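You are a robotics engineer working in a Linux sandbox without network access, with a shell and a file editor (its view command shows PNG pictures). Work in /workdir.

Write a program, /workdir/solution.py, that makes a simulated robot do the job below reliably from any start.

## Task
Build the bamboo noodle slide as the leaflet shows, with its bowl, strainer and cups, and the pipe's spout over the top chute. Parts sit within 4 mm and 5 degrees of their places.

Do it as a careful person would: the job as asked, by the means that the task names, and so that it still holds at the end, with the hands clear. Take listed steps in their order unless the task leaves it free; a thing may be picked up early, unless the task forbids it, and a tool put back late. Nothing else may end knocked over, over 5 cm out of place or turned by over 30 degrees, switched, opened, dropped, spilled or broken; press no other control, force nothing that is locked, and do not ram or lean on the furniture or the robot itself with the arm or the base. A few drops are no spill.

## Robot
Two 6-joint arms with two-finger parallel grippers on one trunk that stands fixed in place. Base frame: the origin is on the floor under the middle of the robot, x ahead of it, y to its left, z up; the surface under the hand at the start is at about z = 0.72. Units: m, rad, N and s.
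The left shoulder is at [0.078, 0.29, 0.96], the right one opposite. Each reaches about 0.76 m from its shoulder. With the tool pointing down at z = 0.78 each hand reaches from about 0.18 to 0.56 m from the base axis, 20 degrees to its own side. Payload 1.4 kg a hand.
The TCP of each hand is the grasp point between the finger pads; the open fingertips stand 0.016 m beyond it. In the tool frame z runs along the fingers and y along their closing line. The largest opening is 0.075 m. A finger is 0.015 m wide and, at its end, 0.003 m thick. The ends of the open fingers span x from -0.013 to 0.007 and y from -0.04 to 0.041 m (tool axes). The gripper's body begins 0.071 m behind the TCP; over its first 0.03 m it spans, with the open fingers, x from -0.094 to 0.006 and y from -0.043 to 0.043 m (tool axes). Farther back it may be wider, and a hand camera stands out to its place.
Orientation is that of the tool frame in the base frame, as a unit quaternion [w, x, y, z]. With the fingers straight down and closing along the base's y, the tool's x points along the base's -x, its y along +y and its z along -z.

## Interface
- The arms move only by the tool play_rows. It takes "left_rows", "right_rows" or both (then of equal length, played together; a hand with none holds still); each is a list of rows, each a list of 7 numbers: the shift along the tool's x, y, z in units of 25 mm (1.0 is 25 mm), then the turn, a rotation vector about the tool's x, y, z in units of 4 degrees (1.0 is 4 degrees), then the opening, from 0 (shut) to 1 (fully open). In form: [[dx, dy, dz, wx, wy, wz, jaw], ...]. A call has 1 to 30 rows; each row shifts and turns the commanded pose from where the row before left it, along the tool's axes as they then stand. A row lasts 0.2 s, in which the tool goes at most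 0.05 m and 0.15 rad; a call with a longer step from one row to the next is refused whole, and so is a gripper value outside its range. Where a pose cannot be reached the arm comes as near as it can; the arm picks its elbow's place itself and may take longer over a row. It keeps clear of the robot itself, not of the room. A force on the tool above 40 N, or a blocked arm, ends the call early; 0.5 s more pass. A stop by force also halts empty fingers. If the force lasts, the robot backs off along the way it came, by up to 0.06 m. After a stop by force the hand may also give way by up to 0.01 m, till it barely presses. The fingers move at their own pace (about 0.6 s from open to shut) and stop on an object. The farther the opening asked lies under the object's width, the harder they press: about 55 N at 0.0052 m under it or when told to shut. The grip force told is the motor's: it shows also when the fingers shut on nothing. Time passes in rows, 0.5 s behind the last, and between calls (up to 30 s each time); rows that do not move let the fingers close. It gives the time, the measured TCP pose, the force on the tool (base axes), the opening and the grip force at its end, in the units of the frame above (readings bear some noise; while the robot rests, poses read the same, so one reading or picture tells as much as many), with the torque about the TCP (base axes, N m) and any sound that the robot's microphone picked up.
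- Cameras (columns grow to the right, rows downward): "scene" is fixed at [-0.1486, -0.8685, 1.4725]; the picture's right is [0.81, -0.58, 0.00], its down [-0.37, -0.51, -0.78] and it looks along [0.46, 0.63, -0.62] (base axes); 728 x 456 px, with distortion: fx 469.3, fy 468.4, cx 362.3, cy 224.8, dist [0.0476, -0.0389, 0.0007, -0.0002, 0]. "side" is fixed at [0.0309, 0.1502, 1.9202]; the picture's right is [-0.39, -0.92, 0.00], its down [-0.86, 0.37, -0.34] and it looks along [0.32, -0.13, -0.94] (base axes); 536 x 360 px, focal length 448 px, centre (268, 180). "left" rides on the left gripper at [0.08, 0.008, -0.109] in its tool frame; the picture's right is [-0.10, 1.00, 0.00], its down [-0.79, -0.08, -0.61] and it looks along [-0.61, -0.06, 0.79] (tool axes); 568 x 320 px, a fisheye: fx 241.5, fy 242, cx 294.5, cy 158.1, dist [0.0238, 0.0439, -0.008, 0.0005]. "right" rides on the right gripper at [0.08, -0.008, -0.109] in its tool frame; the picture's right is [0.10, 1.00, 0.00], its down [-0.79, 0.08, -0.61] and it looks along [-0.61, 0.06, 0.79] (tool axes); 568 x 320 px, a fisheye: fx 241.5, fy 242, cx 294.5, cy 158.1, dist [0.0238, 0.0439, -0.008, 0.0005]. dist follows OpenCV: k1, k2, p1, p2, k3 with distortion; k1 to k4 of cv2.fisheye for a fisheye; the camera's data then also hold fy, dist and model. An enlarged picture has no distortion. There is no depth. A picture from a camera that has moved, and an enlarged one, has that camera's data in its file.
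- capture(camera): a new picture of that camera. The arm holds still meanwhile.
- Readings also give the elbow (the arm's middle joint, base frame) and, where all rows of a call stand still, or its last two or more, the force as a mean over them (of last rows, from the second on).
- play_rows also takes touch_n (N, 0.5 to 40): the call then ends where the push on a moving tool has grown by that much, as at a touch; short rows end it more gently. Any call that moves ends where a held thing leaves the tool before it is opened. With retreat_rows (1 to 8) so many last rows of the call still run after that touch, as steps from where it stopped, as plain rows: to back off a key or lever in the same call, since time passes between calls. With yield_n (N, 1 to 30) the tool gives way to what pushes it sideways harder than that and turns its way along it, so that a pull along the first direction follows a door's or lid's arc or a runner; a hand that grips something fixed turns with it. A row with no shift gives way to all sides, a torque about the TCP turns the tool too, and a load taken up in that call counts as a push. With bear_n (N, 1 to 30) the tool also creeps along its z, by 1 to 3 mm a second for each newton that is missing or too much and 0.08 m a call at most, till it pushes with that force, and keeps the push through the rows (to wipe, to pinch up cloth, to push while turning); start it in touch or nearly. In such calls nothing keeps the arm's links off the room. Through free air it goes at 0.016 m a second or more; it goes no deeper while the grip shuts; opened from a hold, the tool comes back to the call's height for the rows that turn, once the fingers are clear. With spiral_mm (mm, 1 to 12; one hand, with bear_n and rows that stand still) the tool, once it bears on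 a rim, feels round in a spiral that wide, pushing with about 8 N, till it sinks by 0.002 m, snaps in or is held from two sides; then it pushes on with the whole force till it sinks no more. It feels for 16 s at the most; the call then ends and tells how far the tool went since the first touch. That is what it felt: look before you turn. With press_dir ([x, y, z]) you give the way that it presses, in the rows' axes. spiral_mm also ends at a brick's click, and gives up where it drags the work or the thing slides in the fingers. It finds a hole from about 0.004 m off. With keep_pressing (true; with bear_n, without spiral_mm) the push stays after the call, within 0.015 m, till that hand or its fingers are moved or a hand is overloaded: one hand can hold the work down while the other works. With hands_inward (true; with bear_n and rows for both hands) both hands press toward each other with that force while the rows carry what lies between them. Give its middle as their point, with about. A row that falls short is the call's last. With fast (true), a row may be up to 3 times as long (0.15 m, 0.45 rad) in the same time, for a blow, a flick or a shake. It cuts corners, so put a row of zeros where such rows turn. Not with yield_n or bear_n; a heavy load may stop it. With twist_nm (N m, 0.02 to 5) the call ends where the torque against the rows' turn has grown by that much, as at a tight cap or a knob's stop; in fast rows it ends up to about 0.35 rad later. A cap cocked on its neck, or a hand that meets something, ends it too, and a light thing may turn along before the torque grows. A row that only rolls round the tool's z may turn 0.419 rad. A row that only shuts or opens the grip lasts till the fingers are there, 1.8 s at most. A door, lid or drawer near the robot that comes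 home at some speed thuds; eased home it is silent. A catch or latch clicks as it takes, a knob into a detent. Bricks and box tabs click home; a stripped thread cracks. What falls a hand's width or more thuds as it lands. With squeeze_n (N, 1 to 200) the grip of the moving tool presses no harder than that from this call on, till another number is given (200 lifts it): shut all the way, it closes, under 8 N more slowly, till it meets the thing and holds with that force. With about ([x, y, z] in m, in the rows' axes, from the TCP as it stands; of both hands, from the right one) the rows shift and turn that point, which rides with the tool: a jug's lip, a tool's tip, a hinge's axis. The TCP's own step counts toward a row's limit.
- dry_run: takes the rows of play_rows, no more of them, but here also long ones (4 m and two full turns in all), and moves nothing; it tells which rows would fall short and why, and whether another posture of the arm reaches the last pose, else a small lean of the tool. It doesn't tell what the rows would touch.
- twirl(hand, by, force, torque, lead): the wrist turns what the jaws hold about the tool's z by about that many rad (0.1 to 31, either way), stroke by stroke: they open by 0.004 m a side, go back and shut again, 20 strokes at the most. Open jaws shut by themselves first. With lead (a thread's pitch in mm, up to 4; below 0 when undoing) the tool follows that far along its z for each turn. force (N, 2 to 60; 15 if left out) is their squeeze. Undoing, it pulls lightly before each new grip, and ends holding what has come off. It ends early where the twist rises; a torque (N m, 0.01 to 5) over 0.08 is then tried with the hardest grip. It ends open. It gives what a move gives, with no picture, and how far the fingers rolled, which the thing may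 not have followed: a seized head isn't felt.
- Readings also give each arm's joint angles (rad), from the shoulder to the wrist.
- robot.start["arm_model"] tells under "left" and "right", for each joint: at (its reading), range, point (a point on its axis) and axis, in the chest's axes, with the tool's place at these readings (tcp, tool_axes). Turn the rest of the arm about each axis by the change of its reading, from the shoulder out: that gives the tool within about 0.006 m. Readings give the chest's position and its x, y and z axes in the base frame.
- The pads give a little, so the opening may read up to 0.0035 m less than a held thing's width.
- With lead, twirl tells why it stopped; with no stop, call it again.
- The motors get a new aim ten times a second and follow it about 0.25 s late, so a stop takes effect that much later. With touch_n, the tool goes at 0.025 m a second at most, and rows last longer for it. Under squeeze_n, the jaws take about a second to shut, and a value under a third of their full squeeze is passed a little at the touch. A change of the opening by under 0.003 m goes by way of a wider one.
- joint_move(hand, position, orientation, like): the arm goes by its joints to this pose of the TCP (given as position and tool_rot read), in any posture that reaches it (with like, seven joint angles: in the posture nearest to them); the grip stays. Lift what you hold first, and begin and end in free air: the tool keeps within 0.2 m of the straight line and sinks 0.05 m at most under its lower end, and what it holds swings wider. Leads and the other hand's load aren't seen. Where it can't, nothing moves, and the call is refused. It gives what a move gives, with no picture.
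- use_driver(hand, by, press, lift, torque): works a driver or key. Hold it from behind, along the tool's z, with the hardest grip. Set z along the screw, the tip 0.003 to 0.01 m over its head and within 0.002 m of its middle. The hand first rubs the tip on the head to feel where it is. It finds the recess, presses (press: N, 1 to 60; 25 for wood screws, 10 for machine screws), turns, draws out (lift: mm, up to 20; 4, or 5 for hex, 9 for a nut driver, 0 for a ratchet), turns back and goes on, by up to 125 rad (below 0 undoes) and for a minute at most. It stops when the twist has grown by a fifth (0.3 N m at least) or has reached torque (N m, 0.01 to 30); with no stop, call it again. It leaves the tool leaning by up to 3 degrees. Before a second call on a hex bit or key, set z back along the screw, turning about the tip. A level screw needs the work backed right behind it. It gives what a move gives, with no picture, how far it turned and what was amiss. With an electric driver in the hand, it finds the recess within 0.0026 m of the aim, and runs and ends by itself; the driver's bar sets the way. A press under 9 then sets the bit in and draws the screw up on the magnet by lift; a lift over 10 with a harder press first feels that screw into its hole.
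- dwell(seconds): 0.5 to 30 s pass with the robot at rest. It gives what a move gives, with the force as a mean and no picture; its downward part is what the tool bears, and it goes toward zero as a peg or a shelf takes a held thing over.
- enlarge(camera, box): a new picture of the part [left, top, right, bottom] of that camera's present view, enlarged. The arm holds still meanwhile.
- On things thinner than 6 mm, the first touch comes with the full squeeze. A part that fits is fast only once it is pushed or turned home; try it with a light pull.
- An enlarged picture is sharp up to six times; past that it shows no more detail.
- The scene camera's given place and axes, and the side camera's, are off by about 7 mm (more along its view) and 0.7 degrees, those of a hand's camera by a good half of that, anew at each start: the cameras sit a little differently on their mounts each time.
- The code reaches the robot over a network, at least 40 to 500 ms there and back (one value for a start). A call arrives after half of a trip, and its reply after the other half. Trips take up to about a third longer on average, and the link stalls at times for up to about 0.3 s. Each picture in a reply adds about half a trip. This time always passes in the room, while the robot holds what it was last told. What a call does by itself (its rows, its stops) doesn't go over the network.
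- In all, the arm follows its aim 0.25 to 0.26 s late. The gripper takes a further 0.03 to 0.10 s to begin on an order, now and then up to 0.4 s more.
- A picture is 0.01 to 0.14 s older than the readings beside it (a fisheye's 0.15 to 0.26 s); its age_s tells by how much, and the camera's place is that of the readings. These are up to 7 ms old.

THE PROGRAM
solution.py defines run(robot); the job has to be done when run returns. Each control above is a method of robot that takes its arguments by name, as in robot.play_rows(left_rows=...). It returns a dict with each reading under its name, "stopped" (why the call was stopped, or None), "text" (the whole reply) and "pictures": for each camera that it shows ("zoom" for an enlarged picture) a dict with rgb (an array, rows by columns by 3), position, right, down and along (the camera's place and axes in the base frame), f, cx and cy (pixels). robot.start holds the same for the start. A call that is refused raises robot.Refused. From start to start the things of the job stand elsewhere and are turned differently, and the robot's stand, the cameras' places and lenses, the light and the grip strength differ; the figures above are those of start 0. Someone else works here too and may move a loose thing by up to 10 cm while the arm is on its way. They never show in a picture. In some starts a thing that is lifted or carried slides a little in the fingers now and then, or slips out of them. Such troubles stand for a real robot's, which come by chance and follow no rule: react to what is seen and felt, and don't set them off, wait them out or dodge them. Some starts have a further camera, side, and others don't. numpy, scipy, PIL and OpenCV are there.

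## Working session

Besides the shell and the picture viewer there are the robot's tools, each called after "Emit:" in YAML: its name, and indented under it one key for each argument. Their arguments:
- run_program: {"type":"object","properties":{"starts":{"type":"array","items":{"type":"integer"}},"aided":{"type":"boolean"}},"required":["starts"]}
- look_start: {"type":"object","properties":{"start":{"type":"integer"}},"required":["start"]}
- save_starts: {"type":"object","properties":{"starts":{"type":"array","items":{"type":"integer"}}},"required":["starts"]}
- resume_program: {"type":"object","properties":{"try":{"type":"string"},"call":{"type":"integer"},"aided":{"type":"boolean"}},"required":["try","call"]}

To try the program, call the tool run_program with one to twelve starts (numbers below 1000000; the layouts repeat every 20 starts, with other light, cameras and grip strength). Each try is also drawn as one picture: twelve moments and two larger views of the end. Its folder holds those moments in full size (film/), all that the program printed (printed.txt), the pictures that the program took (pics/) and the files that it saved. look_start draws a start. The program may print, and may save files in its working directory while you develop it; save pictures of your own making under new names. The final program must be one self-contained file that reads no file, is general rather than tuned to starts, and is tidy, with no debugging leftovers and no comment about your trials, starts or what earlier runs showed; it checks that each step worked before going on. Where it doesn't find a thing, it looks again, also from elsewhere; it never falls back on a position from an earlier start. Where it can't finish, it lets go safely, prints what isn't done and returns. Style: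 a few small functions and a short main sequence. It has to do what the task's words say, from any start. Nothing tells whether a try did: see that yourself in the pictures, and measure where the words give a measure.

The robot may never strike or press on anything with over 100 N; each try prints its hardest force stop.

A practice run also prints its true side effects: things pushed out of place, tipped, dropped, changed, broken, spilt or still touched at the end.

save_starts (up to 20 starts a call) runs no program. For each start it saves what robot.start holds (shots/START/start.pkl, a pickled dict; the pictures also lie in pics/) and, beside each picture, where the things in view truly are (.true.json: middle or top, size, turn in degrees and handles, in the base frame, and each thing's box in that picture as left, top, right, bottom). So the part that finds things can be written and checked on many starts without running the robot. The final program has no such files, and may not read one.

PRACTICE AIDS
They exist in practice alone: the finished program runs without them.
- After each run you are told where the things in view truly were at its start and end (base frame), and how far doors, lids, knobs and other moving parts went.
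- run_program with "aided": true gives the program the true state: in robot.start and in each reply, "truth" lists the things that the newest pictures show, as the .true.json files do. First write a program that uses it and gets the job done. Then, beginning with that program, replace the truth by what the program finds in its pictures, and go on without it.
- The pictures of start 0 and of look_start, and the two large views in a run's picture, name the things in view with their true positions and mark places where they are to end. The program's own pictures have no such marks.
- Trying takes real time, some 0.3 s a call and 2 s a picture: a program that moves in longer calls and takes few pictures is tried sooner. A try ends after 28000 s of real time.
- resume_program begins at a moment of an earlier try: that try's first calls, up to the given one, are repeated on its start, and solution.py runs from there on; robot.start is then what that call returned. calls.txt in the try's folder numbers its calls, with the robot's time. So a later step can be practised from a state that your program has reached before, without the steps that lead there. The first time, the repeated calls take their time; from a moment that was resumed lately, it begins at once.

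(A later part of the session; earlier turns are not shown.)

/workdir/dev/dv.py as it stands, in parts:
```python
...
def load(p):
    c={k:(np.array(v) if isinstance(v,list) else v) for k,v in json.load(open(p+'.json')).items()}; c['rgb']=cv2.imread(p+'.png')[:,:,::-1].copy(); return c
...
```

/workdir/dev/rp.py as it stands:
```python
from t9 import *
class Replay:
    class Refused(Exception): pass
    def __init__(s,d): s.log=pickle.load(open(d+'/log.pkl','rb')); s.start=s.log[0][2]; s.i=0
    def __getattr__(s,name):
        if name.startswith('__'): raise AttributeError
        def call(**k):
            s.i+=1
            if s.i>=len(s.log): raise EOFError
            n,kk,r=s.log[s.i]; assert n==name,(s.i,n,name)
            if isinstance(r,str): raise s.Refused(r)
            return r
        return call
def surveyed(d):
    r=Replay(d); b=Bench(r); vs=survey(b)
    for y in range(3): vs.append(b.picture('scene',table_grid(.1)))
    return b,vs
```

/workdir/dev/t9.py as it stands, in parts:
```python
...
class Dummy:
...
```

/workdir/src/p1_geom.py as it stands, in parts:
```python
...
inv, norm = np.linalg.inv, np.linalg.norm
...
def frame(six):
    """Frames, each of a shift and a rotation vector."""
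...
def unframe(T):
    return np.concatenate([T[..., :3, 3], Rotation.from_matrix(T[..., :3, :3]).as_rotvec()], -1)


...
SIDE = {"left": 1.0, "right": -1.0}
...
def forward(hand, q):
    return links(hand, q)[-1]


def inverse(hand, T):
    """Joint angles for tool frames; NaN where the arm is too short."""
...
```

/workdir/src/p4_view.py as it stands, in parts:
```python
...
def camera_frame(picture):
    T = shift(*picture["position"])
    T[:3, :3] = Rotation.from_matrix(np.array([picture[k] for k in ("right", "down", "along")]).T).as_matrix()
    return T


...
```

```bash
cd /workdir; cat runs/011_start2/pics/*_right.json | tail -1; echo; cd dev; cat > t21.py <<'E'
from rp import *
d='/workdir/runs/011_start2'; L=pickle.load(open(d+'/log.pkl','rb')); S=pickle.load(open(d+'/steps.pkl','rb')); o=pickle.load(open('steps4.pkl','rb')); st=L[0][2]
T0=forward('right',np.delete(st['right_joint angles'],2)); print(unframe(inv(T0)@camera_frame(st['pictures']['right'])), {k:v for k,v in L[S[0][4]][2]['pictures']['right'].items() if k!='rgb'})
M=np.array([unframe(inv(forward('right',q))@camera_frame(L[i][2]['pictures']['right'])) for _,c,q,t,i in S]); print(np.median(M,0)); mount=frame(np.median(M,0))
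qp=np.array([inverse('right',camera_frame(L[i][2]['pictures']['right'])@inv(mount)) for *_,i in S])*1e3
c,q,l=(np.array([x[k] for x in o])*1e3 for k in range(3)); print('pic-reading std',(qp-q).std(0),abs(qp-q).max(0))
for j in range(6):
    e=(l-qp)[:,j]; best=[]
    for w in(1,2,4,6,8,12):
        st=0; bl=[0]
        for x in np.diff(qp[:,j]): st=np.clip(st+2*x/w,-1,1); bl.append(st)
        A=np.c_[np.ones(90),bl]; k=np.linalg.lstsq(A,e,rcond=None)[0]; best.append((round((e-A@k).std(),2),w,k[1:].round(2)))
    print(j+1,'raw %.2f (by call reading %.2f)'%(e.std(),(l-q)[:,j].std()),min(best,key=lambda b:b[0]))
for n in (0,5,9):
    st=Dummy(n).start
    for h in SIDE: print(unframe(inv(forward(h,np.delete(st[h+'_joint angles'],2)))@camera_frame(st['pictures'][h])))
E
python t21.py
```

```text
{"position": [0.2337, -0.5431, 1.0511], "right": [-0.0865, 0.9962, -0.0092], "down": [0.781, 0.0735, 0.6203], "along": [0.6186, 0.0465, -0.7843], "f": 241.5, "cx": 294.5, "cy": 158.1, "fy": 242.0, "dist": [0.0238, 0.0439, -0.008, 0.0005], "model": "fisheye", "age_s": 0.178}{"position": [0.1975, -0.3501, 1.148], "right": [-0.575, 0.812, -0.1005], "down": [0.2529, 0.2932, 0.922], "along": [0.778, 0.5047, -0.3739], "f": 241.5, "cx": 294.5, "cy": 158.1, "fy": 242.0, "dist": [0.0238, 0.0439, -0.008, 0.0005], "model": "fisheye", "age_s": 0.167}{"position": [0.1014, -0.404, 1.0423], "right": [-0.2551, 0.9431, 0.2134], "down": [0.4804, -0.0679, 0.8744], "along": [0.8392, 0.3255, -0.4357], "f": 241.5, "cx": 294.5, "cy": 158.1, "fy": 242.0, "dist": [0.0238, 0.0439, -0.008, 0.0005], "model": "fisheye", "age_s": 0.171}{"position": [0.1332, -0.1415, 1.1037], "right": [0.1469, 0.9633, 0.2243], "down": [0.5373, -0.2681, 0.7997], "along": [0.8306, 0.003, -0.557], "f": 241.5, "cx": 294.5, "cy": 158.1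, "fy": 242.0, "dist": [0.0238, 0.0439, -0.008, 0.0005], "model": "fisheye", "age_s": 0.172}{"position": [0.3901, -0.1911, 1.2486], "right": [-0.4914, -0.8481, -0.1981], "down": [-0.8699, 0.4663, 0.161], "along": [-0.0441, 0.2514, -0.9669], "f": 241.5, "cx": 294.5, "cy": 158.1, "fy": 242.0, "dist": [0.0238, 0.0439, -0.008, 0.0005], "model": "fisheye", "age_s": 0.175}{"position": [0.1543, -0.0347, 1.168], "right": [0.2105, 0.9612, 0.1782], "down": [0.5982, -0.2709, 0.7542], "along": [0.7733, -0.0521, -0.632], "f": 241.5, "cx": 294.5, "cy": 158.1, "fy": 242.0, "dist": [0.0238, 0.0439, -0.008, 0.0005], "model": "fisheye", "age_s": 0.182}{"position": [0.3696, -0.197, 0.9056], "right": [-0.4527, 0.8902, -0.0504], "down": [0.5765, 0.3353, 0.7451], "along": [0.6802, 0.3083, -0.665], "f": 241.5, "cx": 294.5, "cy": 158.1, "fy": 242.0, "dist": [0.0238, 0.0439, -0.008, 0.0005], "model": "fisheye", "age_s": 0.16}{"position": [0.376, -0.1938, 0.9062], "right": [-0.4441, 0.894, -0.0592], "down": [0.5627, 0.3298, 0.758], "along": [0.6972, 0.3034, -0.6495], "f": 241.5, "cx": 294.5, "cy": 158.1, "fy": 242.0, "dist": [0.0238, 0.0439, -0.008, 0.0005], "model": "fisheye", "age_s": 0.173}{"position": [0.3738, -0.1947, 0.8961], "right": [-0.4322, 0.9001, -0.0555], "down": [0.5915, 0.3293, 0.7359], "along": [0.6807, 0.2853, -0.6748], "f": 241.5, "cx": 294.5, "cy": 158.1, "fy": 242.0, "dist": [0.0238, 0.0439, -0.008, 0.0005], "model": "fisheye", "age_s": 0.159}{"position": [0.3725, -0.1922, 0.8996], "right": [-0.4121, 0.9098, -0.0506], "down": [0.6051, 0.3148, 0.7313], "along": [0.6812, 0.2707, -0.6802], "f": 241.5, "cx": 294.5, "cy": 158.1, "fy": 242.0, "dist": [0.0238, 0.0439, -0.008, 0.0005], "model": "fisheye", "age_s": 0.185}{"position": [0.379, -0.1905, 0.9036], "right": [-0.4122, 0.9097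, -0.0513], "down": [0.587, 0.3082, 0.7486], "along": [0.6968, 0.2785, -0.661], "f": 241.5, "cx": 294.5, "cy": 158.1, "fy": 242.0, "dist": [0.0238, 0.0439, -0.008, 0.0005], "model": "fisheye", "age_s": 0.177}{"position": [0.3782, -0.1906, 0.9047], "right": [-0.4299, 0.9014, -0.0511], "down": [0.5808, 0.3193, 0.7488], "along": [0.6913, 0.2922, -0.6608], "f": 241.5, "cx": 294.5, "cy": 158.1, "fy": 242.0, "dist": [0.0238, 0.0439, -0.008, 0.0005], "model": "fisheye", "age_s": 0.167}{"position": [0.37, -0.193, 0.9012], "right": [-0.4487, 0.8932, -0.0315], "down": [0.6004, 0.3273, 0.7297], "along": [0.662, 0.3085, -0.6831], "f": 241.5, "cx": 294.5, "cy": 158.1, "fy": 242.0, "dist": [0.0238, 0.0439, -0.008, 0.0005], "model": "fisheye", "age_s": 0.166}{"position": [0.3628, -0.1925, 0.8975], "right": [-0.4623, 0.8863, -0.027], "down": [0.6156, 0.3428, 0.7095], "along": [0.6381, 0.3114, -0.7042], "f": 241.5, "cx": 294.5, "cy": 158.1, "fy": 242.0, "dist": [0.0238, 0.0439, -0.008, 0.0005], "model": "fisheye", "age_s": 0.182}{"position": [0.3616, -0.1963, 0.8923], "right": [-0.4687, 0.8829, -0.0267], "down": [0.6193, 0.35, 0.7028], "along": [0.6299, 0.3128, -0.7109], "f": 241.5, "cx": 294.5, "cy": 158.1, "fy": 242.0, "dist": [0.0238, 0.0439, -0.008, 0.0005], "model": "fisheye", "age_s": 0.174}{"position": [0.3617, -0.1967, 0.8902], "right": [-0.4689, 0.8828, -0.0285], "down": [0.6212, 0.3526, 0.6998], "along": [0.6279, 0.3104, -0.7138], "f": 241.5, "cx": 294.5, "cy": 158.1, "fy": 242.0, "dist": [0.0238, 0.0439, -0.008, 0.0005], "model": "fisheye", "age_s": 0.187}{"position": [0.3614, -0.1984, 0.8892], "right": [-0.4663, 0.884, -0.0327], "down": [0.6224, 0.3541, 0.698], "along": [0.6286, 0.3051, -0.7153], "f": 241.5, "cx": 294.5, "cy": 158.1, "fy": 242.0, "dist": [0.0238, 0.0439, -0.008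, 0.0005], "model": "fisheye", "age_s": 0.177}{"position": [0.354, -0.2035, 0.8861], "right": [-0.4699, 0.8813, -0.05], "down": [0.6388, 0.3785, 0.6699], "along": [0.6093, 0.2828, -0.7408], "f": 241.5, "cx": 294.5, "cy": 158.1, "fy": 242.0, "dist": [0.0238, 0.0439, -0.008, 0.0005], "model": "fisheye", "age_s": 0.179}{"position": [0.3544, -0.2053, 0.887], "right": [-0.4745, 0.8788, -0.052], "down": [0.6381, 0.384, 0.6674], "along": [0.6064, 0.2835, -0.743], "f": 241.5, "cx": 294.5, "cy": 158.1, "fy": 242.0, "dist": [0.0238, 0.0439, -0.008, 0.0005], "model": "fisheye", "age_s": 0.165}{"position": [0.3552, -0.2067, 0.8877], "right": [-0.4695, 0.8809, -0.0596], "down": [0.6365, 0.3845, 0.6686], "along": [0.6119, 0.276, -0.7412], "f": 241.5, "cx": 294.5, "cy": 158.1, "fy": 242.0, "dist": [0.0238, 0.0439, -0.008, 0.0005], "model": "fisheye", "age_s": 0.188}{"position": [0.3645, -0.2032, 0.8995], "right": [-0.4627, 0.8839, -0.0683], "down": [0.5974, 0.3678, 0.7126], "along": [0.6551, 0.2889, -0.6982], "f": 241.5, "cx": 294.5, "cy": 158.1, "fy": 242.0, "dist": [0.0238, 0.0439, -0.008, 0.0005], "model": "fisheye", "age_s": 0.177}{"position": [0.3687, -0.2017, 0.9039], "right": [-0.4587, 0.8855, -0.0734], "down": [0.5763, 0.3593, 0.7341], "along": [0.6764, 0.2944, -0.6752], "f": 241.5, "cx": 294.5, "cy": 158.1, "fy": 242.0, "dist": [0.0238, 0.0439, -0.008, 0.0005], "model": "fisheye", "age_s": 0.18}{"position": [0.3734, -0.2011, 0.9141], "right": [-0.451, 0.8877, -0.0928], "down": [0.5376, 0.3533, 0.7656], "along": [0.7124, 0.2954, -0.6366], "f": 241.5, "cx": 294.5, "cy": 158.1, "fy": 242.0, "dist": [0.0238, 0.0439, -0.008, 0.0005], "model": "fisheye", "age_s": 0.179}{"position": [0.3784, -0.1967, 0.9155], "right": [-0.4316, 0.8979, -0.0873], "down": [0.5263, 0.3292, 0.784], "along":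 [0.7327, 0.2924, -0.6146], "f": 241.5, "cx": 294.5, "cy": 158.1, "fy": 242.0, "dist": [0.0238, 0.0439, -0.008, 0.0005], "model": "fisheye", "age_s": 0.182}{"position": [0.3803, -0.1912, 0.9134], "right": [-0.4227, 0.9031, -0.0767], "down": [0.515, 0.3089, 0.7996], "along": [0.7458, 0.2985, -0.5956], "f": 241.5, "cx": 294.5, "cy": 158.1, "fy": 242.0, "dist": [0.0238, 0.0439, -0.008, 0.0005], "model": "fisheye", "age_s": 0.184}{"position": [0.381, -0.19, 0.9136], "right": [-0.4249, 0.9027, -0.0683], "down": [0.5134, 0.3023, 0.8032], "along": [0.7456, 0.3061, -0.5919], "f": 241.5, "cx": 294.5, "cy": 158.1, "fy": 242.0, "dist": [0.0238, 0.0439, -0.008, 0.0005], "model": "fisheye", "age_s": 0.164}{"position": [0.3808, -0.1887, 0.9043], "right": [-0.4331, 0.8992, -0.0629], "down": [0.5355, 0.3128, 0.7844], "along": [0.725, 0.306, -0.617], "f": 241.5, "cx": 294.5, "cy": 158.1, "fy": 242.0, "dist": [0.0238, 0.0439, -0.008, 0.0005], "model": "fisheye", "age_s": 0.163}{"position": [0.3811, -0.1888, 0.9026], "right": [-0.4346, 0.8982, -0.0655], "down": [0.5409, 0.3185, 0.7785], "along": [0.7201, 0.3029, -0.6243], "f": 241.5, "cx": 294.5, "cy": 158.1, "fy": 242.0, "dist": [0.0238, 0.0439, -0.008, 0.0005], "model": "fisheye", "age_s": 0.175}{"position": [0.3769, -0.1906, 0.8941], "right": [-0.4371, 0.8974, -0.0601], "down": [0.578, 0.3314, 0.7458], "along": [0.6892, 0.2913, -0.6635], "f": 241.5, "cx": 294.5, "cy": 158.1, "fy": 242.0, "dist": [0.0238, 0.0439, -0.008, 0.0005], "model": "fisheye", "age_s": 0.168}{"position": [0.3774, -0.192, 0.8946], "right": [-0.4289, 0.9003, -0.0744], "down": [0.5758, 0.3359, 0.7454], "along": [0.696, 0.2768, -0.6625], "f": 241.5, "cx": 294.5, "cy": 158.1, "fy": 242.0, "dist": [0.0238, 0.0439, -0.008, 0.0005], "model": "fisheye", "age_s": 0.181}{"position":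 [0.3774, -0.1904, 0.8934], "right": [-0.4306, 0.8995, -0.0729], "down": [0.5724, 0.3347, 0.7485], "along": [0.6978, 0.2807, -0.6591], "f": 241.5, "cx": 294.5, "cy": 158.1, "fy": 242.0, "dist": [0.0238, 0.0439, -0.008, 0.0005], "model": "fisheye", "age_s": 0.187}{"position": [0.3754, -0.1856, 0.894], "right": [-0.4208, 0.905, -0.062], "down": [0.5777, 0.3201, 0.7509], "along": [0.6995, 0.2801, -0.6575], "f": 241.5, "cx": 294.5, "cy": 158.1, "fy": 242.0, "dist": [0.0238, 0.0439, -0.008, 0.0005], "model": "fisheye", "age_s": 0.189}{"position": [0.3754, -0.1853, 0.8942], "right": [-0.421, 0.9049, -0.062], "down": [0.5774, 0.32, 0.7511], "along": [0.6996, 0.2804, -0.6573], "f": 241.5, "cx": 294.5, "cy": 158.1, "fy": 242.0, "dist": [0.0238, 0.0439, -0.008, 0.0005], "model": "fisheye", "age_s": 0.169}{"position": [0.3739, -0.1845, 0.8955], "right": [-0.4245, 0.9033, -0.0626], "down": [0.5813, 0.3248, 0.7461], "along": [0.6943, 0.2803, -0.6629], "f": 241.5, "cx": 294.5, "cy": 158.1, "fy": 242.0, "dist": [0.0238, 0.0439, -0.008, 0.0005], "model": "fisheye", "age_s": 0.161}{"position": [0.3734, -0.1834, 0.8985], "right": [-0.4271, 0.9019, -0.0633], "down": [0.5782, 0.3262, 0.7478], "along": [0.6951, 0.2829, -0.6608], "f": 241.5, "cx": 294.5, "cy": 158.1, "fy": 242.0, "dist": [0.0238, 0.0439, -0.008, 0.0005], "model": "fisheye", "age_s": 0.171}{"position": [0.3738, -0.1844, 0.9124], "right": [-0.4251, 0.9027, -0.067], "down": [0.5648, 0.3222, 0.7597], "along": [0.7073, 0.2852, -0.6468], "f": 241.5, "cx": 294.5, "cy": 158.1, "fy": 242.0, "dist": [0.0238, 0.0439, -0.008, 0.0005], "model": "fisheye", "age_s": 0.186}{"position": [0.3754, -0.1828, 0.9246], "right": [-0.424, 0.9021, -0.081], "down": [0.5344, 0.3214, 0.7817], "along": [0.7311, 0.2882, -0.6184], "f": 241.5, "cx": 294.5, "cy":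 158.1, "fy": 242.0, "dist": [0.0238, 0.0439, -0.008, 0.0005], "model": "fisheye", "age_s": 0.182}{"position": [0.3755, -0.1842, 0.9214], "right": [-0.4341, 0.8969, -0.0836], "down": [0.5289, 0.3289, 0.7823], "along": [0.7293, 0.2954, -0.6173], "f": 241.5, "cx": 294.5, "cy": 158.1, "fy": 242.0, "dist": [0.0238, 0.0439, -0.008, 0.0005], "model": "fisheye", "age_s": 0.182}{"position": [0.3754, -0.185, 0.9217], "right": [-0.434, 0.8971, -0.0837], "down": [0.5312, 0.3298, 0.7804], "along": [0.7276, 0.2943, -0.6196], "f": 241.5, "cx": 294.5, "cy": 158.1, "fy": 242.0, "dist": [0.0238, 0.0439, -0.008, 0.0005], "model": "fisheye", "age_s": 0.181}{"position": [0.3765, -0.1877, 0.9223], "right": [-0.446, 0.8909, -0.086], "down": [0.5273, 0.3393, 0.779], "along": [0.7232, 0.3021, -0.6211], "f": 241.5, "cx": 294.5, "cy": 158.1, "fy": 242.0, "dist": [0.0238, 0.0439, -0.008, 0.0005], "model": "fisheye", "age_s": 0.161}{"position": [0.3768, -0.1908, 0.9233], "right": [-0.4456, 0.8914, -0.0828], "down": [0.5321, 0.3381, 0.7762], "along": [0.72, 0.3018, -0.625], "f": 241.5, "cx": 294.5, "cy": 158.1, "fy": 242.0, "dist": [0.0238, 0.0439, -0.008, 0.0005], "model": "fisheye", "age_s": 0.186}{"position": [0.3774, -0.1955, 0.9211], "right": [-0.437, 0.8957, -0.0828], "down": [0.5351, 0.3329, 0.7765], "along": [0.723, 0.295, -0.6246], "f": 241.5, "cx": 294.5, "cy": 158.1, "fy": 242.0, "dist": [0.0238, 0.0439, -0.008, 0.0005], "model": "fisheye", "age_s": 0.162}{"position": [0.3746, -0.1976, 0.919], "right": [-0.4331, 0.898, -0.0776], "down": [0.5481, 0.3308, 0.7682], "along": [0.7155, 0.2902, -0.6355], "f": 241.5, "cx": 294.5, "cy": 158.1, "fy": 242.0, "dist": [0.0238, 0.0439, -0.008, 0.0005], "model": "fisheye", "age_s": 0.182}{"position": [0.37, -0.1998, 0.9154], "right": [-0.428, 0.9008, -0.0736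], "down": [0.5667, 0.3309, 0.7546], "along": [0.7041, 0.2813, -0.6521], "f": 241.5, "cx": 294.5, "cy": 158.1, "fy": 242.0, "dist": [0.0238, 0.0439, -0.008, 0.0005], "model": "fisheye", "age_s": 0.171}{"position": [0.3668, -0.2046, 0.9156], "right": [-0.4146, 0.9071, -0.0737], "down": [0.5879, 0.3288, 0.7391], "along": [0.6947, 0.263, -0.6695], "f": 241.5, "cx": 294.5, "cy": 158.1, "fy": 242.0, "dist": [0.0238, 0.0439, -0.008, 0.0005], "model": "fisheye", "age_s": 0.17}{"position": [0.361, -0.2054, 0.9094], "right": [-0.4152, 0.9069, -0.0712], "down": [0.6105, 0.3358, 0.7173], "along": [0.6745, 0.2544, -0.693], "f": 241.5, "cx": 294.5, "cy": 158.1, "fy": 242.0, "dist": [0.0238, 0.0439, -0.008, 0.0005], "model": "fisheye", "age_s": 0.18}{"position": [0.3607, -0.2048, 0.9082], "right": [-0.4111, 0.909, -0.0694], "down": [0.614, 0.3324, 0.7159], "along": [0.6737, 0.2516, -0.6948], "f": 241.5, "cx": 294.5, "cy": 158.1, "fy": 242.0, "dist": [0.0238, 0.0439, -0.008, 0.0005], "model": "fisheye", "age_s": 0.177}{"position": [0.3628, -0.2026, 0.9094], "right": [-0.3979, 0.9149, -0.068], "down": [0.6108, 0.3195, 0.7244], "along": [0.6845, 0.2466, -0.686], "f": 241.5, "cx": 294.5, "cy": 158.1, "fy": 242.0, "dist": [0.0238, 0.0439, -0.008, 0.0005], "model": "fisheye", "age_s": 0.169}{"position": [0.3659, -0.2003, 0.9113], "right": [-0.3976, 0.9152, -0.0661], "down": [0.601, 0.3142, 0.7348], "along": [0.6933, 0.2524, -0.675], "f": 241.5, "cx": 294.5, "cy": 158.1, "fy": 242.0, "dist": [0.0238, 0.0439, -0.008, 0.0005], "model": "fisheye", "age_s": 0.159}{"position": [0.365, -0.1989, 0.911], "right": [-0.4022, 0.9136, -0.0601], "down": [0.5987, 0.312, 0.7378], "along": [0.6927, 0.2607, -0.6724], "f": 241.5, "cx": 294.5, "cy": 158.1, "fy": 242.0, "dist": [0.0238, 0.0439, -0.008, 0.0005],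 "model": "fisheye", "age_s": 0.161}{"position": [0.3588, -0.1977, 0.912], "right": [-0.4126, 0.9091, -0.0582], "down": [0.6001, 0.3193, 0.7335], "along": [0.6853, 0.2677, -0.6773], "f": 241.5, "cx": 294.5, "cy": 158.1, "fy": 242.0, "dist": [0.0238, 0.0439, -0.008, 0.0005], "model": "fisheye", "age_s": 0.177}{"position": [0.3586, -0.193, 0.9115], "right": [-0.4254, 0.9031, -0.0589], "down": [0.5883, 0.3254, 0.7403], "along": [0.6878, 0.2803, -0.6697], "f": 241.5, "cx": 294.5, "cy": 158.1, "fy": 242.0, "dist": [0.0238, 0.0439, -0.008, 0.0005], "model": "fisheye", "age_s": 0.169}{"position": [0.3609, -0.1916, 0.9094], "right": [-0.4259, 0.9034, -0.0504], "down": [0.5795, 0.3151, 0.7516], "along": [0.6948, 0.2909, -0.6577], "f": 241.5, "cx": 294.5, "cy": 158.1, "fy": 242.0, "dist": [0.0238, 0.0439, -0.008, 0.0005], "model": "fisheye", "age_s": 0.169}{"position": [0.3614, -0.192, 0.9096], "right": [-0.4263, 0.9039, -0.0348], "down": [0.5829, 0.304, 0.7535], "along": [0.6917, 0.301, -0.6566], "f": 241.5, "cx": 294.5, "cy": 158.1, "fy": 242.0, "dist": [0.0238, 0.0439, -0.008, 0.0005], "model": "fisheye", "age_s": 0.171}{"position": [0.3625, -0.1914, 0.9098], "right": [-0.4262, 0.904, -0.0353], "down": [0.5794, 0.3028, 0.7567], "along": [0.6946, 0.302, -0.6529], "f": 241.5, "cx": 294.5, "cy": 158.1, "fy": 242.0, "dist": [0.0238, 0.0439, -0.008, 0.0005], "model": "fisheye", "age_s": 0.171}{"position": [0.3675, -0.1938, 0.9015], "right": [-0.418, 0.9076, -0.0392], "down": [0.5715, 0.2963, 0.7652], "along": [0.7061, 0.2974, -0.6426], "f": 241.5, "cx": 294.5, "cy": 158.1, "fy": 242.0, "dist": [0.0238, 0.0439, -0.008, 0.0005], "model": "fisheye", "age_s": 0.19}{"position": [0.3659, -0.1947, 0.8982], "right": [-0.4174, 0.9075, -0.0459], "down": [0.5816, 0.3056, 0.7539], "along": [0.6982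, 0.288, -0.6555], "f": 241.5, "cx": 294.5, "cy": 158.1, "fy": 242.0, "dist": [0.0238, 0.0439, -0.008, 0.0005], "model": "fisheye", "age_s": 0.163}{"position": [0.3633, -0.2, 0.8939], "right": [-0.421, 0.906, -0.0448], "down": [0.6112, 0.3198, 0.724], "along": [0.6702, 0.2774, -0.6884], "f": 241.5, "cx": 294.5, "cy": 158.1, "fy": 242.0, "dist": [0.0238, 0.0439, -0.008, 0.0005], "model": "fisheye", "age_s": 0.188}{"position": [0.3617, -0.2031, 0.8879], "right": [-0.442, 0.8959, -0.0451], "down": [0.6363, 0.3486, 0.6881], "along": [0.6322, 0.2755, -0.7242], "f": 241.5, "cx": 294.5, "cy": 158.1, "fy": 242.0, "dist": [0.0238, 0.0439, -0.008, 0.0005], "model": "fisheye", "age_s": 0.185}{"position": [0.3652, -0.2031, 0.8907], "right": [-0.4478, 0.8925, -0.0544], "down": [0.6288, 0.3575, 0.6905], "along": [0.6357, 0.275, -0.7212], "f": 241.5, "cx": 294.5, "cy": 158.1, "fy": 242.0, "dist": [0.0238, 0.0439, -0.008, 0.0005], "model": "fisheye", "age_s": 0.187}{"position": [0.3666, -0.2048, 0.8913], "right": [-0.4675, 0.8814, -0.0669], "down": [0.6163, 0.3792, 0.6902], "along": [0.6338, 0.2814, -0.7205], "f": 241.5, "cx": 294.5, "cy": 158.1, "fy": 242.0, "dist": [0.0238, 0.0439, -0.008, 0.0005], "model": "fisheye", "age_s": 0.18}{"position": [0.3656, -0.2013, 0.8913], "right": [-0.4767, 0.8763, -0.0686], "down": [0.6115, 0.3868, 0.6902], "along": [0.6313, 0.2871, -0.7203], "f": 241.5, "cx": 294.5, "cy": 158.1, "fy": 242.0, "dist": [0.0238, 0.0439, -0.008, 0.0005], "model": "fisheye", "age_s": 0.172}{"position": [0.3647, -0.2013, 0.89], "right": [-0.478, 0.8758, -0.0681], "down": [0.6125, 0.3877, 0.6888], "along": [0.6296, 0.2876, -0.7217], "f": 241.5, "cx": 294.5, "cy": 158.1, "fy": 242.0, "dist": [0.0238, 0.0439, -0.008, 0.0005], "model": "fisheye", "age_s": 0.172}{"position": [0.3632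, -0.2031, 0.8889], "right": [-0.4747, 0.8777, -0.0661], "down": [0.6182, 0.3859, 0.6847], "along": [0.6265, 0.2843, -0.7258], "f": 241.5, "cx": 294.5, "cy": 158.1, "fy": 242.0, "dist": [0.0238, 0.0439, -0.008, 0.0005], "model": "fisheye", "age_s": 0.171}{"position": [0.3588, -0.2035, 0.8838], "right": [-0.4754, 0.8773, -0.066], "down": [0.6219, 0.3882, 0.6801], "along": [0.6223, 0.2822, -0.7302], "f": 241.5, "cx": 294.5, "cy": 158.1, "fy": 242.0, "dist": [0.0238, 0.0439, -0.008, 0.0005], "model": "fisheye", "age_s": 0.164}{"position": [0.3602, -0.2006, 0.8905], "right": [-0.4609, 0.8848, -0.0674], "down": [0.6087, 0.3705, 0.7016], "along": [0.6458, 0.2823, -0.7093], "f": 241.5, "cx": 294.5, "cy": 158.1, "fy": 242.0, "dist": [0.0238, 0.0439, -0.008, 0.0005], "model": "fisheye", "age_s": 0.179}{"position": [0.3628, -0.1983, 0.8965], "right": [-0.46, 0.8859, -0.0603], "down": [0.5877, 0.3547, 0.7272], "along": [0.6656, 0.2991, -0.6838], "f": 241.5, "cx": 294.5, "cy": 158.1, "fy": 242.0, "dist": [0.0238, 0.0439, -0.008, 0.0005], "model": "fisheye", "age_s": 0.159}{"position": [0.3658, -0.1967, 0.901], "right": [-0.4569, 0.8879, -0.0532], "down": [0.5667, 0.3367, 0.752], "along": [0.6856, 0.3133, -0.6571], "f": 241.5, "cx": 294.5, "cy": 158.1, "fy": 242.0, "dist": [0.0238, 0.0439, -0.008, 0.0005], "model": "fisheye", "age_s": 0.161}{"position": [0.3655, -0.1963, 0.9005], "right": [-0.4441, 0.8945, -0.0524], "down": [0.5712, 0.3276, 0.7526], "along": [0.6903, 0.3042, -0.6565], "f": 241.5, "cx": 294.5, "cy": 158.1, "fy": 242.0, "dist": [0.0238, 0.0439, -0.008, 0.0005], "model": "fisheye", "age_s": 0.188}{"position": [0.365, -0.2009, 0.9018], "right": [-0.4337, 0.8996, -0.0518], "down": [0.5854, 0.3249, 0.7428], "along": [0.685, 0.2918, -0.6676], "f": 241.5, "cx": 294.5, "cy":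 158.1, "fy": 242.0, "dist": [0.0238, 0.0439, -0.008, 0.0005], "model": "fisheye", "age_s": 0.164}{"position": [0.3621, -0.2, 0.898], "right": [-0.4243, 0.9044, -0.0452], "down": [0.6175, 0.3255, 0.7161], "along": [0.6623, 0.276, -0.6965], "f": 241.5, "cx": 294.5, "cy": 158.1, "fy": 242.0, "dist": [0.0238, 0.0439, -0.008, 0.0005], "model": "fisheye", "age_s": 0.166}{"position": [0.3661, -0.1982, 0.9002], "right": [-0.4202, 0.9063, -0.0464], "down": [0.612, 0.3207, 0.7229], "along": [0.6699, 0.2754, -0.6894], "f": 241.5, "cx": 294.5, "cy": 158.1, "fy": 242.0, "dist": [0.0238, 0.0439, -0.008, 0.0005], "model": "fisheye", "age_s": 0.179}{"position": [0.3723, -0.1948, 0.9024], "right": [-0.4073, 0.9117, -0.054], "down": [0.5984, 0.3111, 0.7383], "along": [0.6899, 0.2684, -0.6723], "f": 241.5, "cx": 294.5, "cy": 158.1, "fy": 242.0, "dist": [0.0238, 0.0439, -0.008, 0.0005], "model": "fisheye", "age_s": 0.181}{"position": [0.3717, -0.194, 0.9033], "right": [-0.4137, 0.9089, -0.0526], "down": [0.5991, 0.3153, 0.7361], "along": [0.6855, 0.2729, -0.6749], "f": 241.5, "cx": 294.5, "cy": 158.1, "fy": 242.0, "dist": [0.0238, 0.0439, -0.008, 0.0005], "model": "fisheye", "age_s": 0.181}{"position": [0.3716, -0.1938, 0.9031], "right": [-0.4121, 0.9097, -0.0512], "down": [0.6001, 0.3132, 0.7361], "along": [0.6856, 0.2726, -0.6749], "f": 241.5, "cx": 294.5, "cy": 158.1, "fy": 242.0, "dist": [0.0238, 0.0439, -0.008, 0.0005], "model": "fisheye", "age_s": 0.177}{"position": [0.3719, -0.1941, 0.9031], "right": [-0.4165, 0.9072, -0.0586], "down": [0.5966, 0.3214, 0.7354], "along": [0.686, 0.2713, -0.6751], "f": 241.5, "cx": 294.5, "cy": 158.1, "fy": 242.0, "dist": [0.0238, 0.0439, -0.008, 0.0005], "model": "fisheye", "age_s": 0.176}{"position": [0.3714, -0.1912, 0.9014], "right": [-0.4231, 0.9029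, -0.0757], "down": [0.5869, 0.3367, 0.7364], "along": [0.6904, 0.2671, -0.6723], "f": 241.5, "cx": 294.5, "cy": 158.1, "fy": 242.0, "dist": [0.0238, 0.0439, -0.008, 0.0005], "model": "fisheye", "age_s": 0.175}{"position": [0.3679, -0.1922, 0.8994], "right": [-0.4329, 0.8985, -0.0731], "down": [0.5926, 0.3448, 0.728], "along": [0.6793, 0.2718, -0.6817], "f": 241.5, "cx": 294.5, "cy": 158.1, "fy": 242.0, "dist": [0.0238, 0.0439, -0.008, 0.0005], "model": "fisheye", "age_s": 0.184}{"position": [0.3684, -0.1906, 0.8986], "right": [-0.4362, 0.8968, -0.0741], "down": [0.5861, 0.3455, 0.7329], "along": [0.6829, 0.2762, -0.6763], "f": 241.5, "cx": 294.5, "cy": 158.1, "fy": 242.0, "dist": [0.0238, 0.0439, -0.008, 0.0005], "model": "fisheye", "age_s": 0.174}{"position": [0.368, -0.1897, 0.8952], "right": [-0.4357, 0.8976, -0.0664], "down": [0.5835, 0.3379, 0.7385], "along": [0.6853, 0.283, -0.671], "f": 241.5, "cx": 294.5, "cy": 158.1, "fy": 242.0, "dist": [0.0238, 0.0439, -0.008, 0.0005], "model": "fisheye", "age_s": 0.186}{"position": [0.3675, -0.1885, 0.8936], "right": [-0.4372, 0.8979, -0.0521], "down": [0.5847, 0.3278, 0.7421], "along": [0.6834, 0.294, -0.6683], "f": 241.5, "cx": 294.5, "cy": 158.1, "fy": 242.0, "dist": [0.0238, 0.0439, -0.008, 0.0005], "model": "fisheye", "age_s": 0.172}{"position": [0.3611, -0.1859, 0.89], "right": [-0.4531, 0.8909, -0.0324], "down": [0.5939, 0.3286, 0.7343], "along": [0.6649, 0.3134, -0.678], "f": 241.5, "cx": 294.5, "cy": 158.1, "fy": 242.0, "dist": [0.0238, 0.0439, -0.008, 0.0005], "model": "fisheye", "age_s": 0.171}{"position": [0.3648, -0.1858, 0.8908], "right": [-0.4572, 0.8885, -0.0381], "down": [0.5732, 0.3271, 0.7512], "along": [0.68, 0.3216, -0.6589], "f": 241.5, "cx": 294.5, "cy": 158.1, "fy": 242.0, "dist": [0.0238, 0.0439, -0.008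, 0.0005], "model": "fisheye", "age_s": 0.171}{"position": [0.3709, -0.1842, 0.8942], "right": [-0.4554, 0.8894, -0.0407], "down": [0.5581, 0.3208, 0.7652], "along": [0.6936, 0.3258, -0.6425], "f": 241.5, "cx": 294.5, "cy": 158.1, "fy": 242.0, "dist": [0.0238, 0.0439, -0.008, 0.0005], "model": "fisheye", "age_s": 0.183}{"position": [0.3718, -0.1867, 0.8936], "right": [-0.4581, 0.8882, -0.0368], "down": [0.5589, 0.3199, 0.765], "along": [0.6912, 0.3299, -0.6429], "f": 241.5, "cx": 294.5, "cy": 158.1, "fy": 242.0, "dist": [0.0238, 0.0439, -0.008, 0.0005], "model": "fisheye", "age_s": 0.172}{"position": [0.369, -0.1879, 0.8911], "right": [-0.4566, 0.889, -0.0364], "down": [0.5666, 0.3221, 0.7584], "along": [0.6859, 0.3257, -0.6507], "f": 241.5, "cx": 294.5, "cy": 158.1, "fy": 242.0, "dist": [0.0238, 0.0439, -0.008, 0.0005], "model": "fisheye", "age_s": 0.158}{"position": [0.3695, -0.1906, 0.8901], "right": [-0.441, 0.8966, -0.0387], "down": [0.5701, 0.3131, 0.7595], "along": [0.6932, 0.3129, -0.6493], "f": 241.5, "cx": 294.5, "cy": 158.1, "fy": 242.0, "dist": [0.0238, 0.0439, -0.008, 0.0005], "model": "fisheye", "age_s": 0.167}{"position": [0.3701, -0.1916, 0.8901], "right": [-0.4384, 0.898, -0.0389], "down": [0.571, 0.3117, 0.7595], "along": [0.6941, 0.3107, -0.6494], "f": 241.5, "cx": 294.5, "cy": 158.1, "fy": 242.0, "dist": [0.0238, 0.0439, -0.008, 0.0005], "model": "fisheye", "age_s": 0.167}{"position": [0.3767, -0.1885, 0.8944], "right": [-0.418, 0.9068, -0.0539], "down": [0.554, 0.3014, 0.776], "along": [0.72, 0.2946, -0.6284], "f": 241.5, "cx": 294.5, "cy": 158.1, "fy": 242.0, "dist": [0.0238, 0.0439, -0.008, 0.0005], "model": "fisheye", "age_s": 0.186}{"position": [0.3729, -0.1903, 0.8946], "right": [-0.4186, 0.9066, -0.0542], "down": [0.5787, 0.3122, 0.7535], "along":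 [0.6999, 0.2841, -0.6553], "f": 241.5, "cx": 294.5, "cy": 158.1, "fy": 242.0, "dist": [0.0238, 0.0439, -0.008, 0.0005], "model": "fisheye", "age_s": 0.162}{"position": [0.3708, -0.193, 0.8972], "right": [-0.4139, 0.9082, -0.0613], "down": [0.5921, 0.3197, 0.7397], "along": [0.6914, 0.2699, -0.6701], "f": 241.5, "cx": 294.5, "cy": 158.1, "fy": 242.0, "dist": [0.0238, 0.0439, -0.008, 0.0005], "model": "fisheye", "age_s": 0.168}{"position": [0.3746, -0.1921, 0.8997], "right": [-0.4101, 0.9096, -0.0657], "down": [0.5801, 0.3158, 0.7508], "along": [0.7037, 0.2699, -0.6572], "f": 241.5, "cx": 294.5, "cy": 158.1, "fy": 242.0, "dist": [0.0238, 0.0439, -0.008, 0.0005], "model": "fisheye", "age_s": 0.164}{"position": [0.3772, -0.1941, 0.9003], "right": [-0.4006, 0.9124, -0.0834], "down": [0.5701, 0.3195, 0.757], "along": [0.7174, 0.2557, -0.6481], "f": 241.5, "cx": 294.5, "cy": 158.1, "fy": 242.0, "dist": [0.0238, 0.0439, -0.008, 0.0005], "model": "fisheye", "age_s": 0.164}{"position": [0.3778, -0.1939, 0.9003], "right": [-0.4022, 0.9117, -0.0835], "down": [0.5661, 0.3193, 0.76], "along": [0.7196, 0.2583, -0.6446], "f": 241.5, "cx": 294.5, "cy": 158.1, "fy": 242.0, "dist": [0.0238, 0.0439, -0.008, 0.0005], "model": "fisheye", "age_s": 0.186}{"position": [0.3816, -0.1908, 0.8965], "right": [-0.4043, 0.9108, -0.0837], "down": [0.5438, 0.313, 0.7787], "along": [0.7354, 0.2693, -0.6218], "f": 241.5, "cx": 294.5, "cy": 158.1, "fy": 242.0, "dist": [0.0238, 0.0439, -0.008, 0.0005], "model": "fisheye", "age_s": 0.173}{"position": [0.3796, -0.1912, 0.8892], "right": [-0.4065, 0.91, -0.0817], "down": [0.5604, 0.3189, 0.7644], "along": [0.7216, 0.2649, -0.6396], "f": 241.5, "cx": 294.5, "cy": 158.1, "fy": 242.0, "dist": [0.0238, 0.0439, -0.008, 0.0005], "model": "fisheye", "age_s": 0.172}
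[ 0.0803 -0.0073 -0.1097 -0.5342 -0.483   1.4158] {'position': array([ 0.3696, -0.197 ,  0.9056]), 'right': array([-0.4527,  0.8902, -0.0504]), 'down': array([0.5765, 0.3353, 0.7451]), 'along': array([ 0.6802,  0.3083, -0.665 ]), 'f': 241.5, 'cx': 294.5, 'cy': 158.1, 'fy': 242.0, 'dist': array([ 0.0238,  0.0439, -0.008 ,  0.0005]), 'model': 'fisheye', 'age_s': 0.16}
[ 0.08   -0.0076 -0.1097 -0.5342 -0.4843  1.4152]
pic-reading std [0.7528 1.4154 1.1986 2.4155 1.5068 0.8682] [ 2.2595  7.5052  4.956  12.441   7.5563  2.5076]
1 raw 2.73 (by call reading 2.65) (np.float64(0.69), 6, array([-3.07]))
2 raw 1.49 (by call reading 1.59) (np.float64(1.01), 2, array([-1.3]))
3 raw 1.45 (by call reading 1.55) (np.float64(1.45), 1, array([-0.02]))
4 raw 1.48 (by call reading 2.30) (np.float64(1.44), 1, array([-0.35]))
5 raw 2.03 (by call reading 1.64) (np.float64(1.43), 4, array([-1.74]))
6 raw 1.33 (by call reading 1.21) (np.float64(0.85), 2, array([-1.12]))
[ 0.0801  0.0077 -0.1091 -0.4965 -0.5456  1.6025]
[ 0.0799 -0.0077 -0.1095 -0.5332 -0.4827  1.4159]
[ 0.0791  0.008  -0.109  -0.4972 -0.5488  1.5984]
[ 0.0806 -0.008  -0.1096 -0.5339 -0.4827  1.413 ]
[ 0.0803  0.0083 -0.1093 -0.4941 -0.5446  1.6012]
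[ 0.0802 -0.0081 -0.1097 -0.5336 -0.4818  1.416 ]
```

```bash
cd /workdir; ls; ls src dev runs; wc -l src/*.py
```

```text
dev
pics
runs
shots
solution.py
src
start0
v
dev:
ba.py
build.sh
cal0.pkl
cal1.pkl
cam.py
dv.py
exp1.py
exp2.py
exp3.py
fake.py
fake0.py
fit1.pkl
fitshapes.py
found_0.pkl
found_4.pkl
fs2.py
fs3.py
fs4.py
kin.py
m_exp4.py
m_full.py
m_survey.py
mont.py
p1_geom.py
p2_mesh.py
p3_shapes.py
p4_view.py
rec.py
rect.py
rp.py
showlog.py
steps4.pkl
sv.py
t1.py
t10.py
t11.py
t12.py
t13.py
t14.py
t15.py
t16.py
t17.py
t18.py
t19.py
t2.py
t20.py
t21.py
t3.py
t3b.py
t4.py
t5.py
t6.py
t7.py
t8.py
t9.py
truth.py
vp.pkl
vpstart.pkl

runs:
002_start0
003_start0
004_start0
005_start0
006_start4
007_start0
007_start6
008_start0
008_start6
009_start0
009_start4
010_start1
011_start2

src:
p1_geom.py
p2_mesh.py
p3_shapes.py
p4_view.py
p5_belief.py
p6_arm.py
p7_bench.py
p8_route.py
p9_find.py
pa_survey.py
pb_plan.py
pc_hand.py
  111 src/p1_geom.py
   60 src/p2_mesh.py
  160 src/p3_shapes.py
  192 src/p4_view.py
   64 src/p5_belief.py
  151 src/p6_arm.py
   57 src/p7_bench.py
   91 src/p8_route.py
  167 src/p9_find.py
   69 src/pa_survey.py
   82 src/pb_plan.py
  142 src/pc_hand.py
 1346 total
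```

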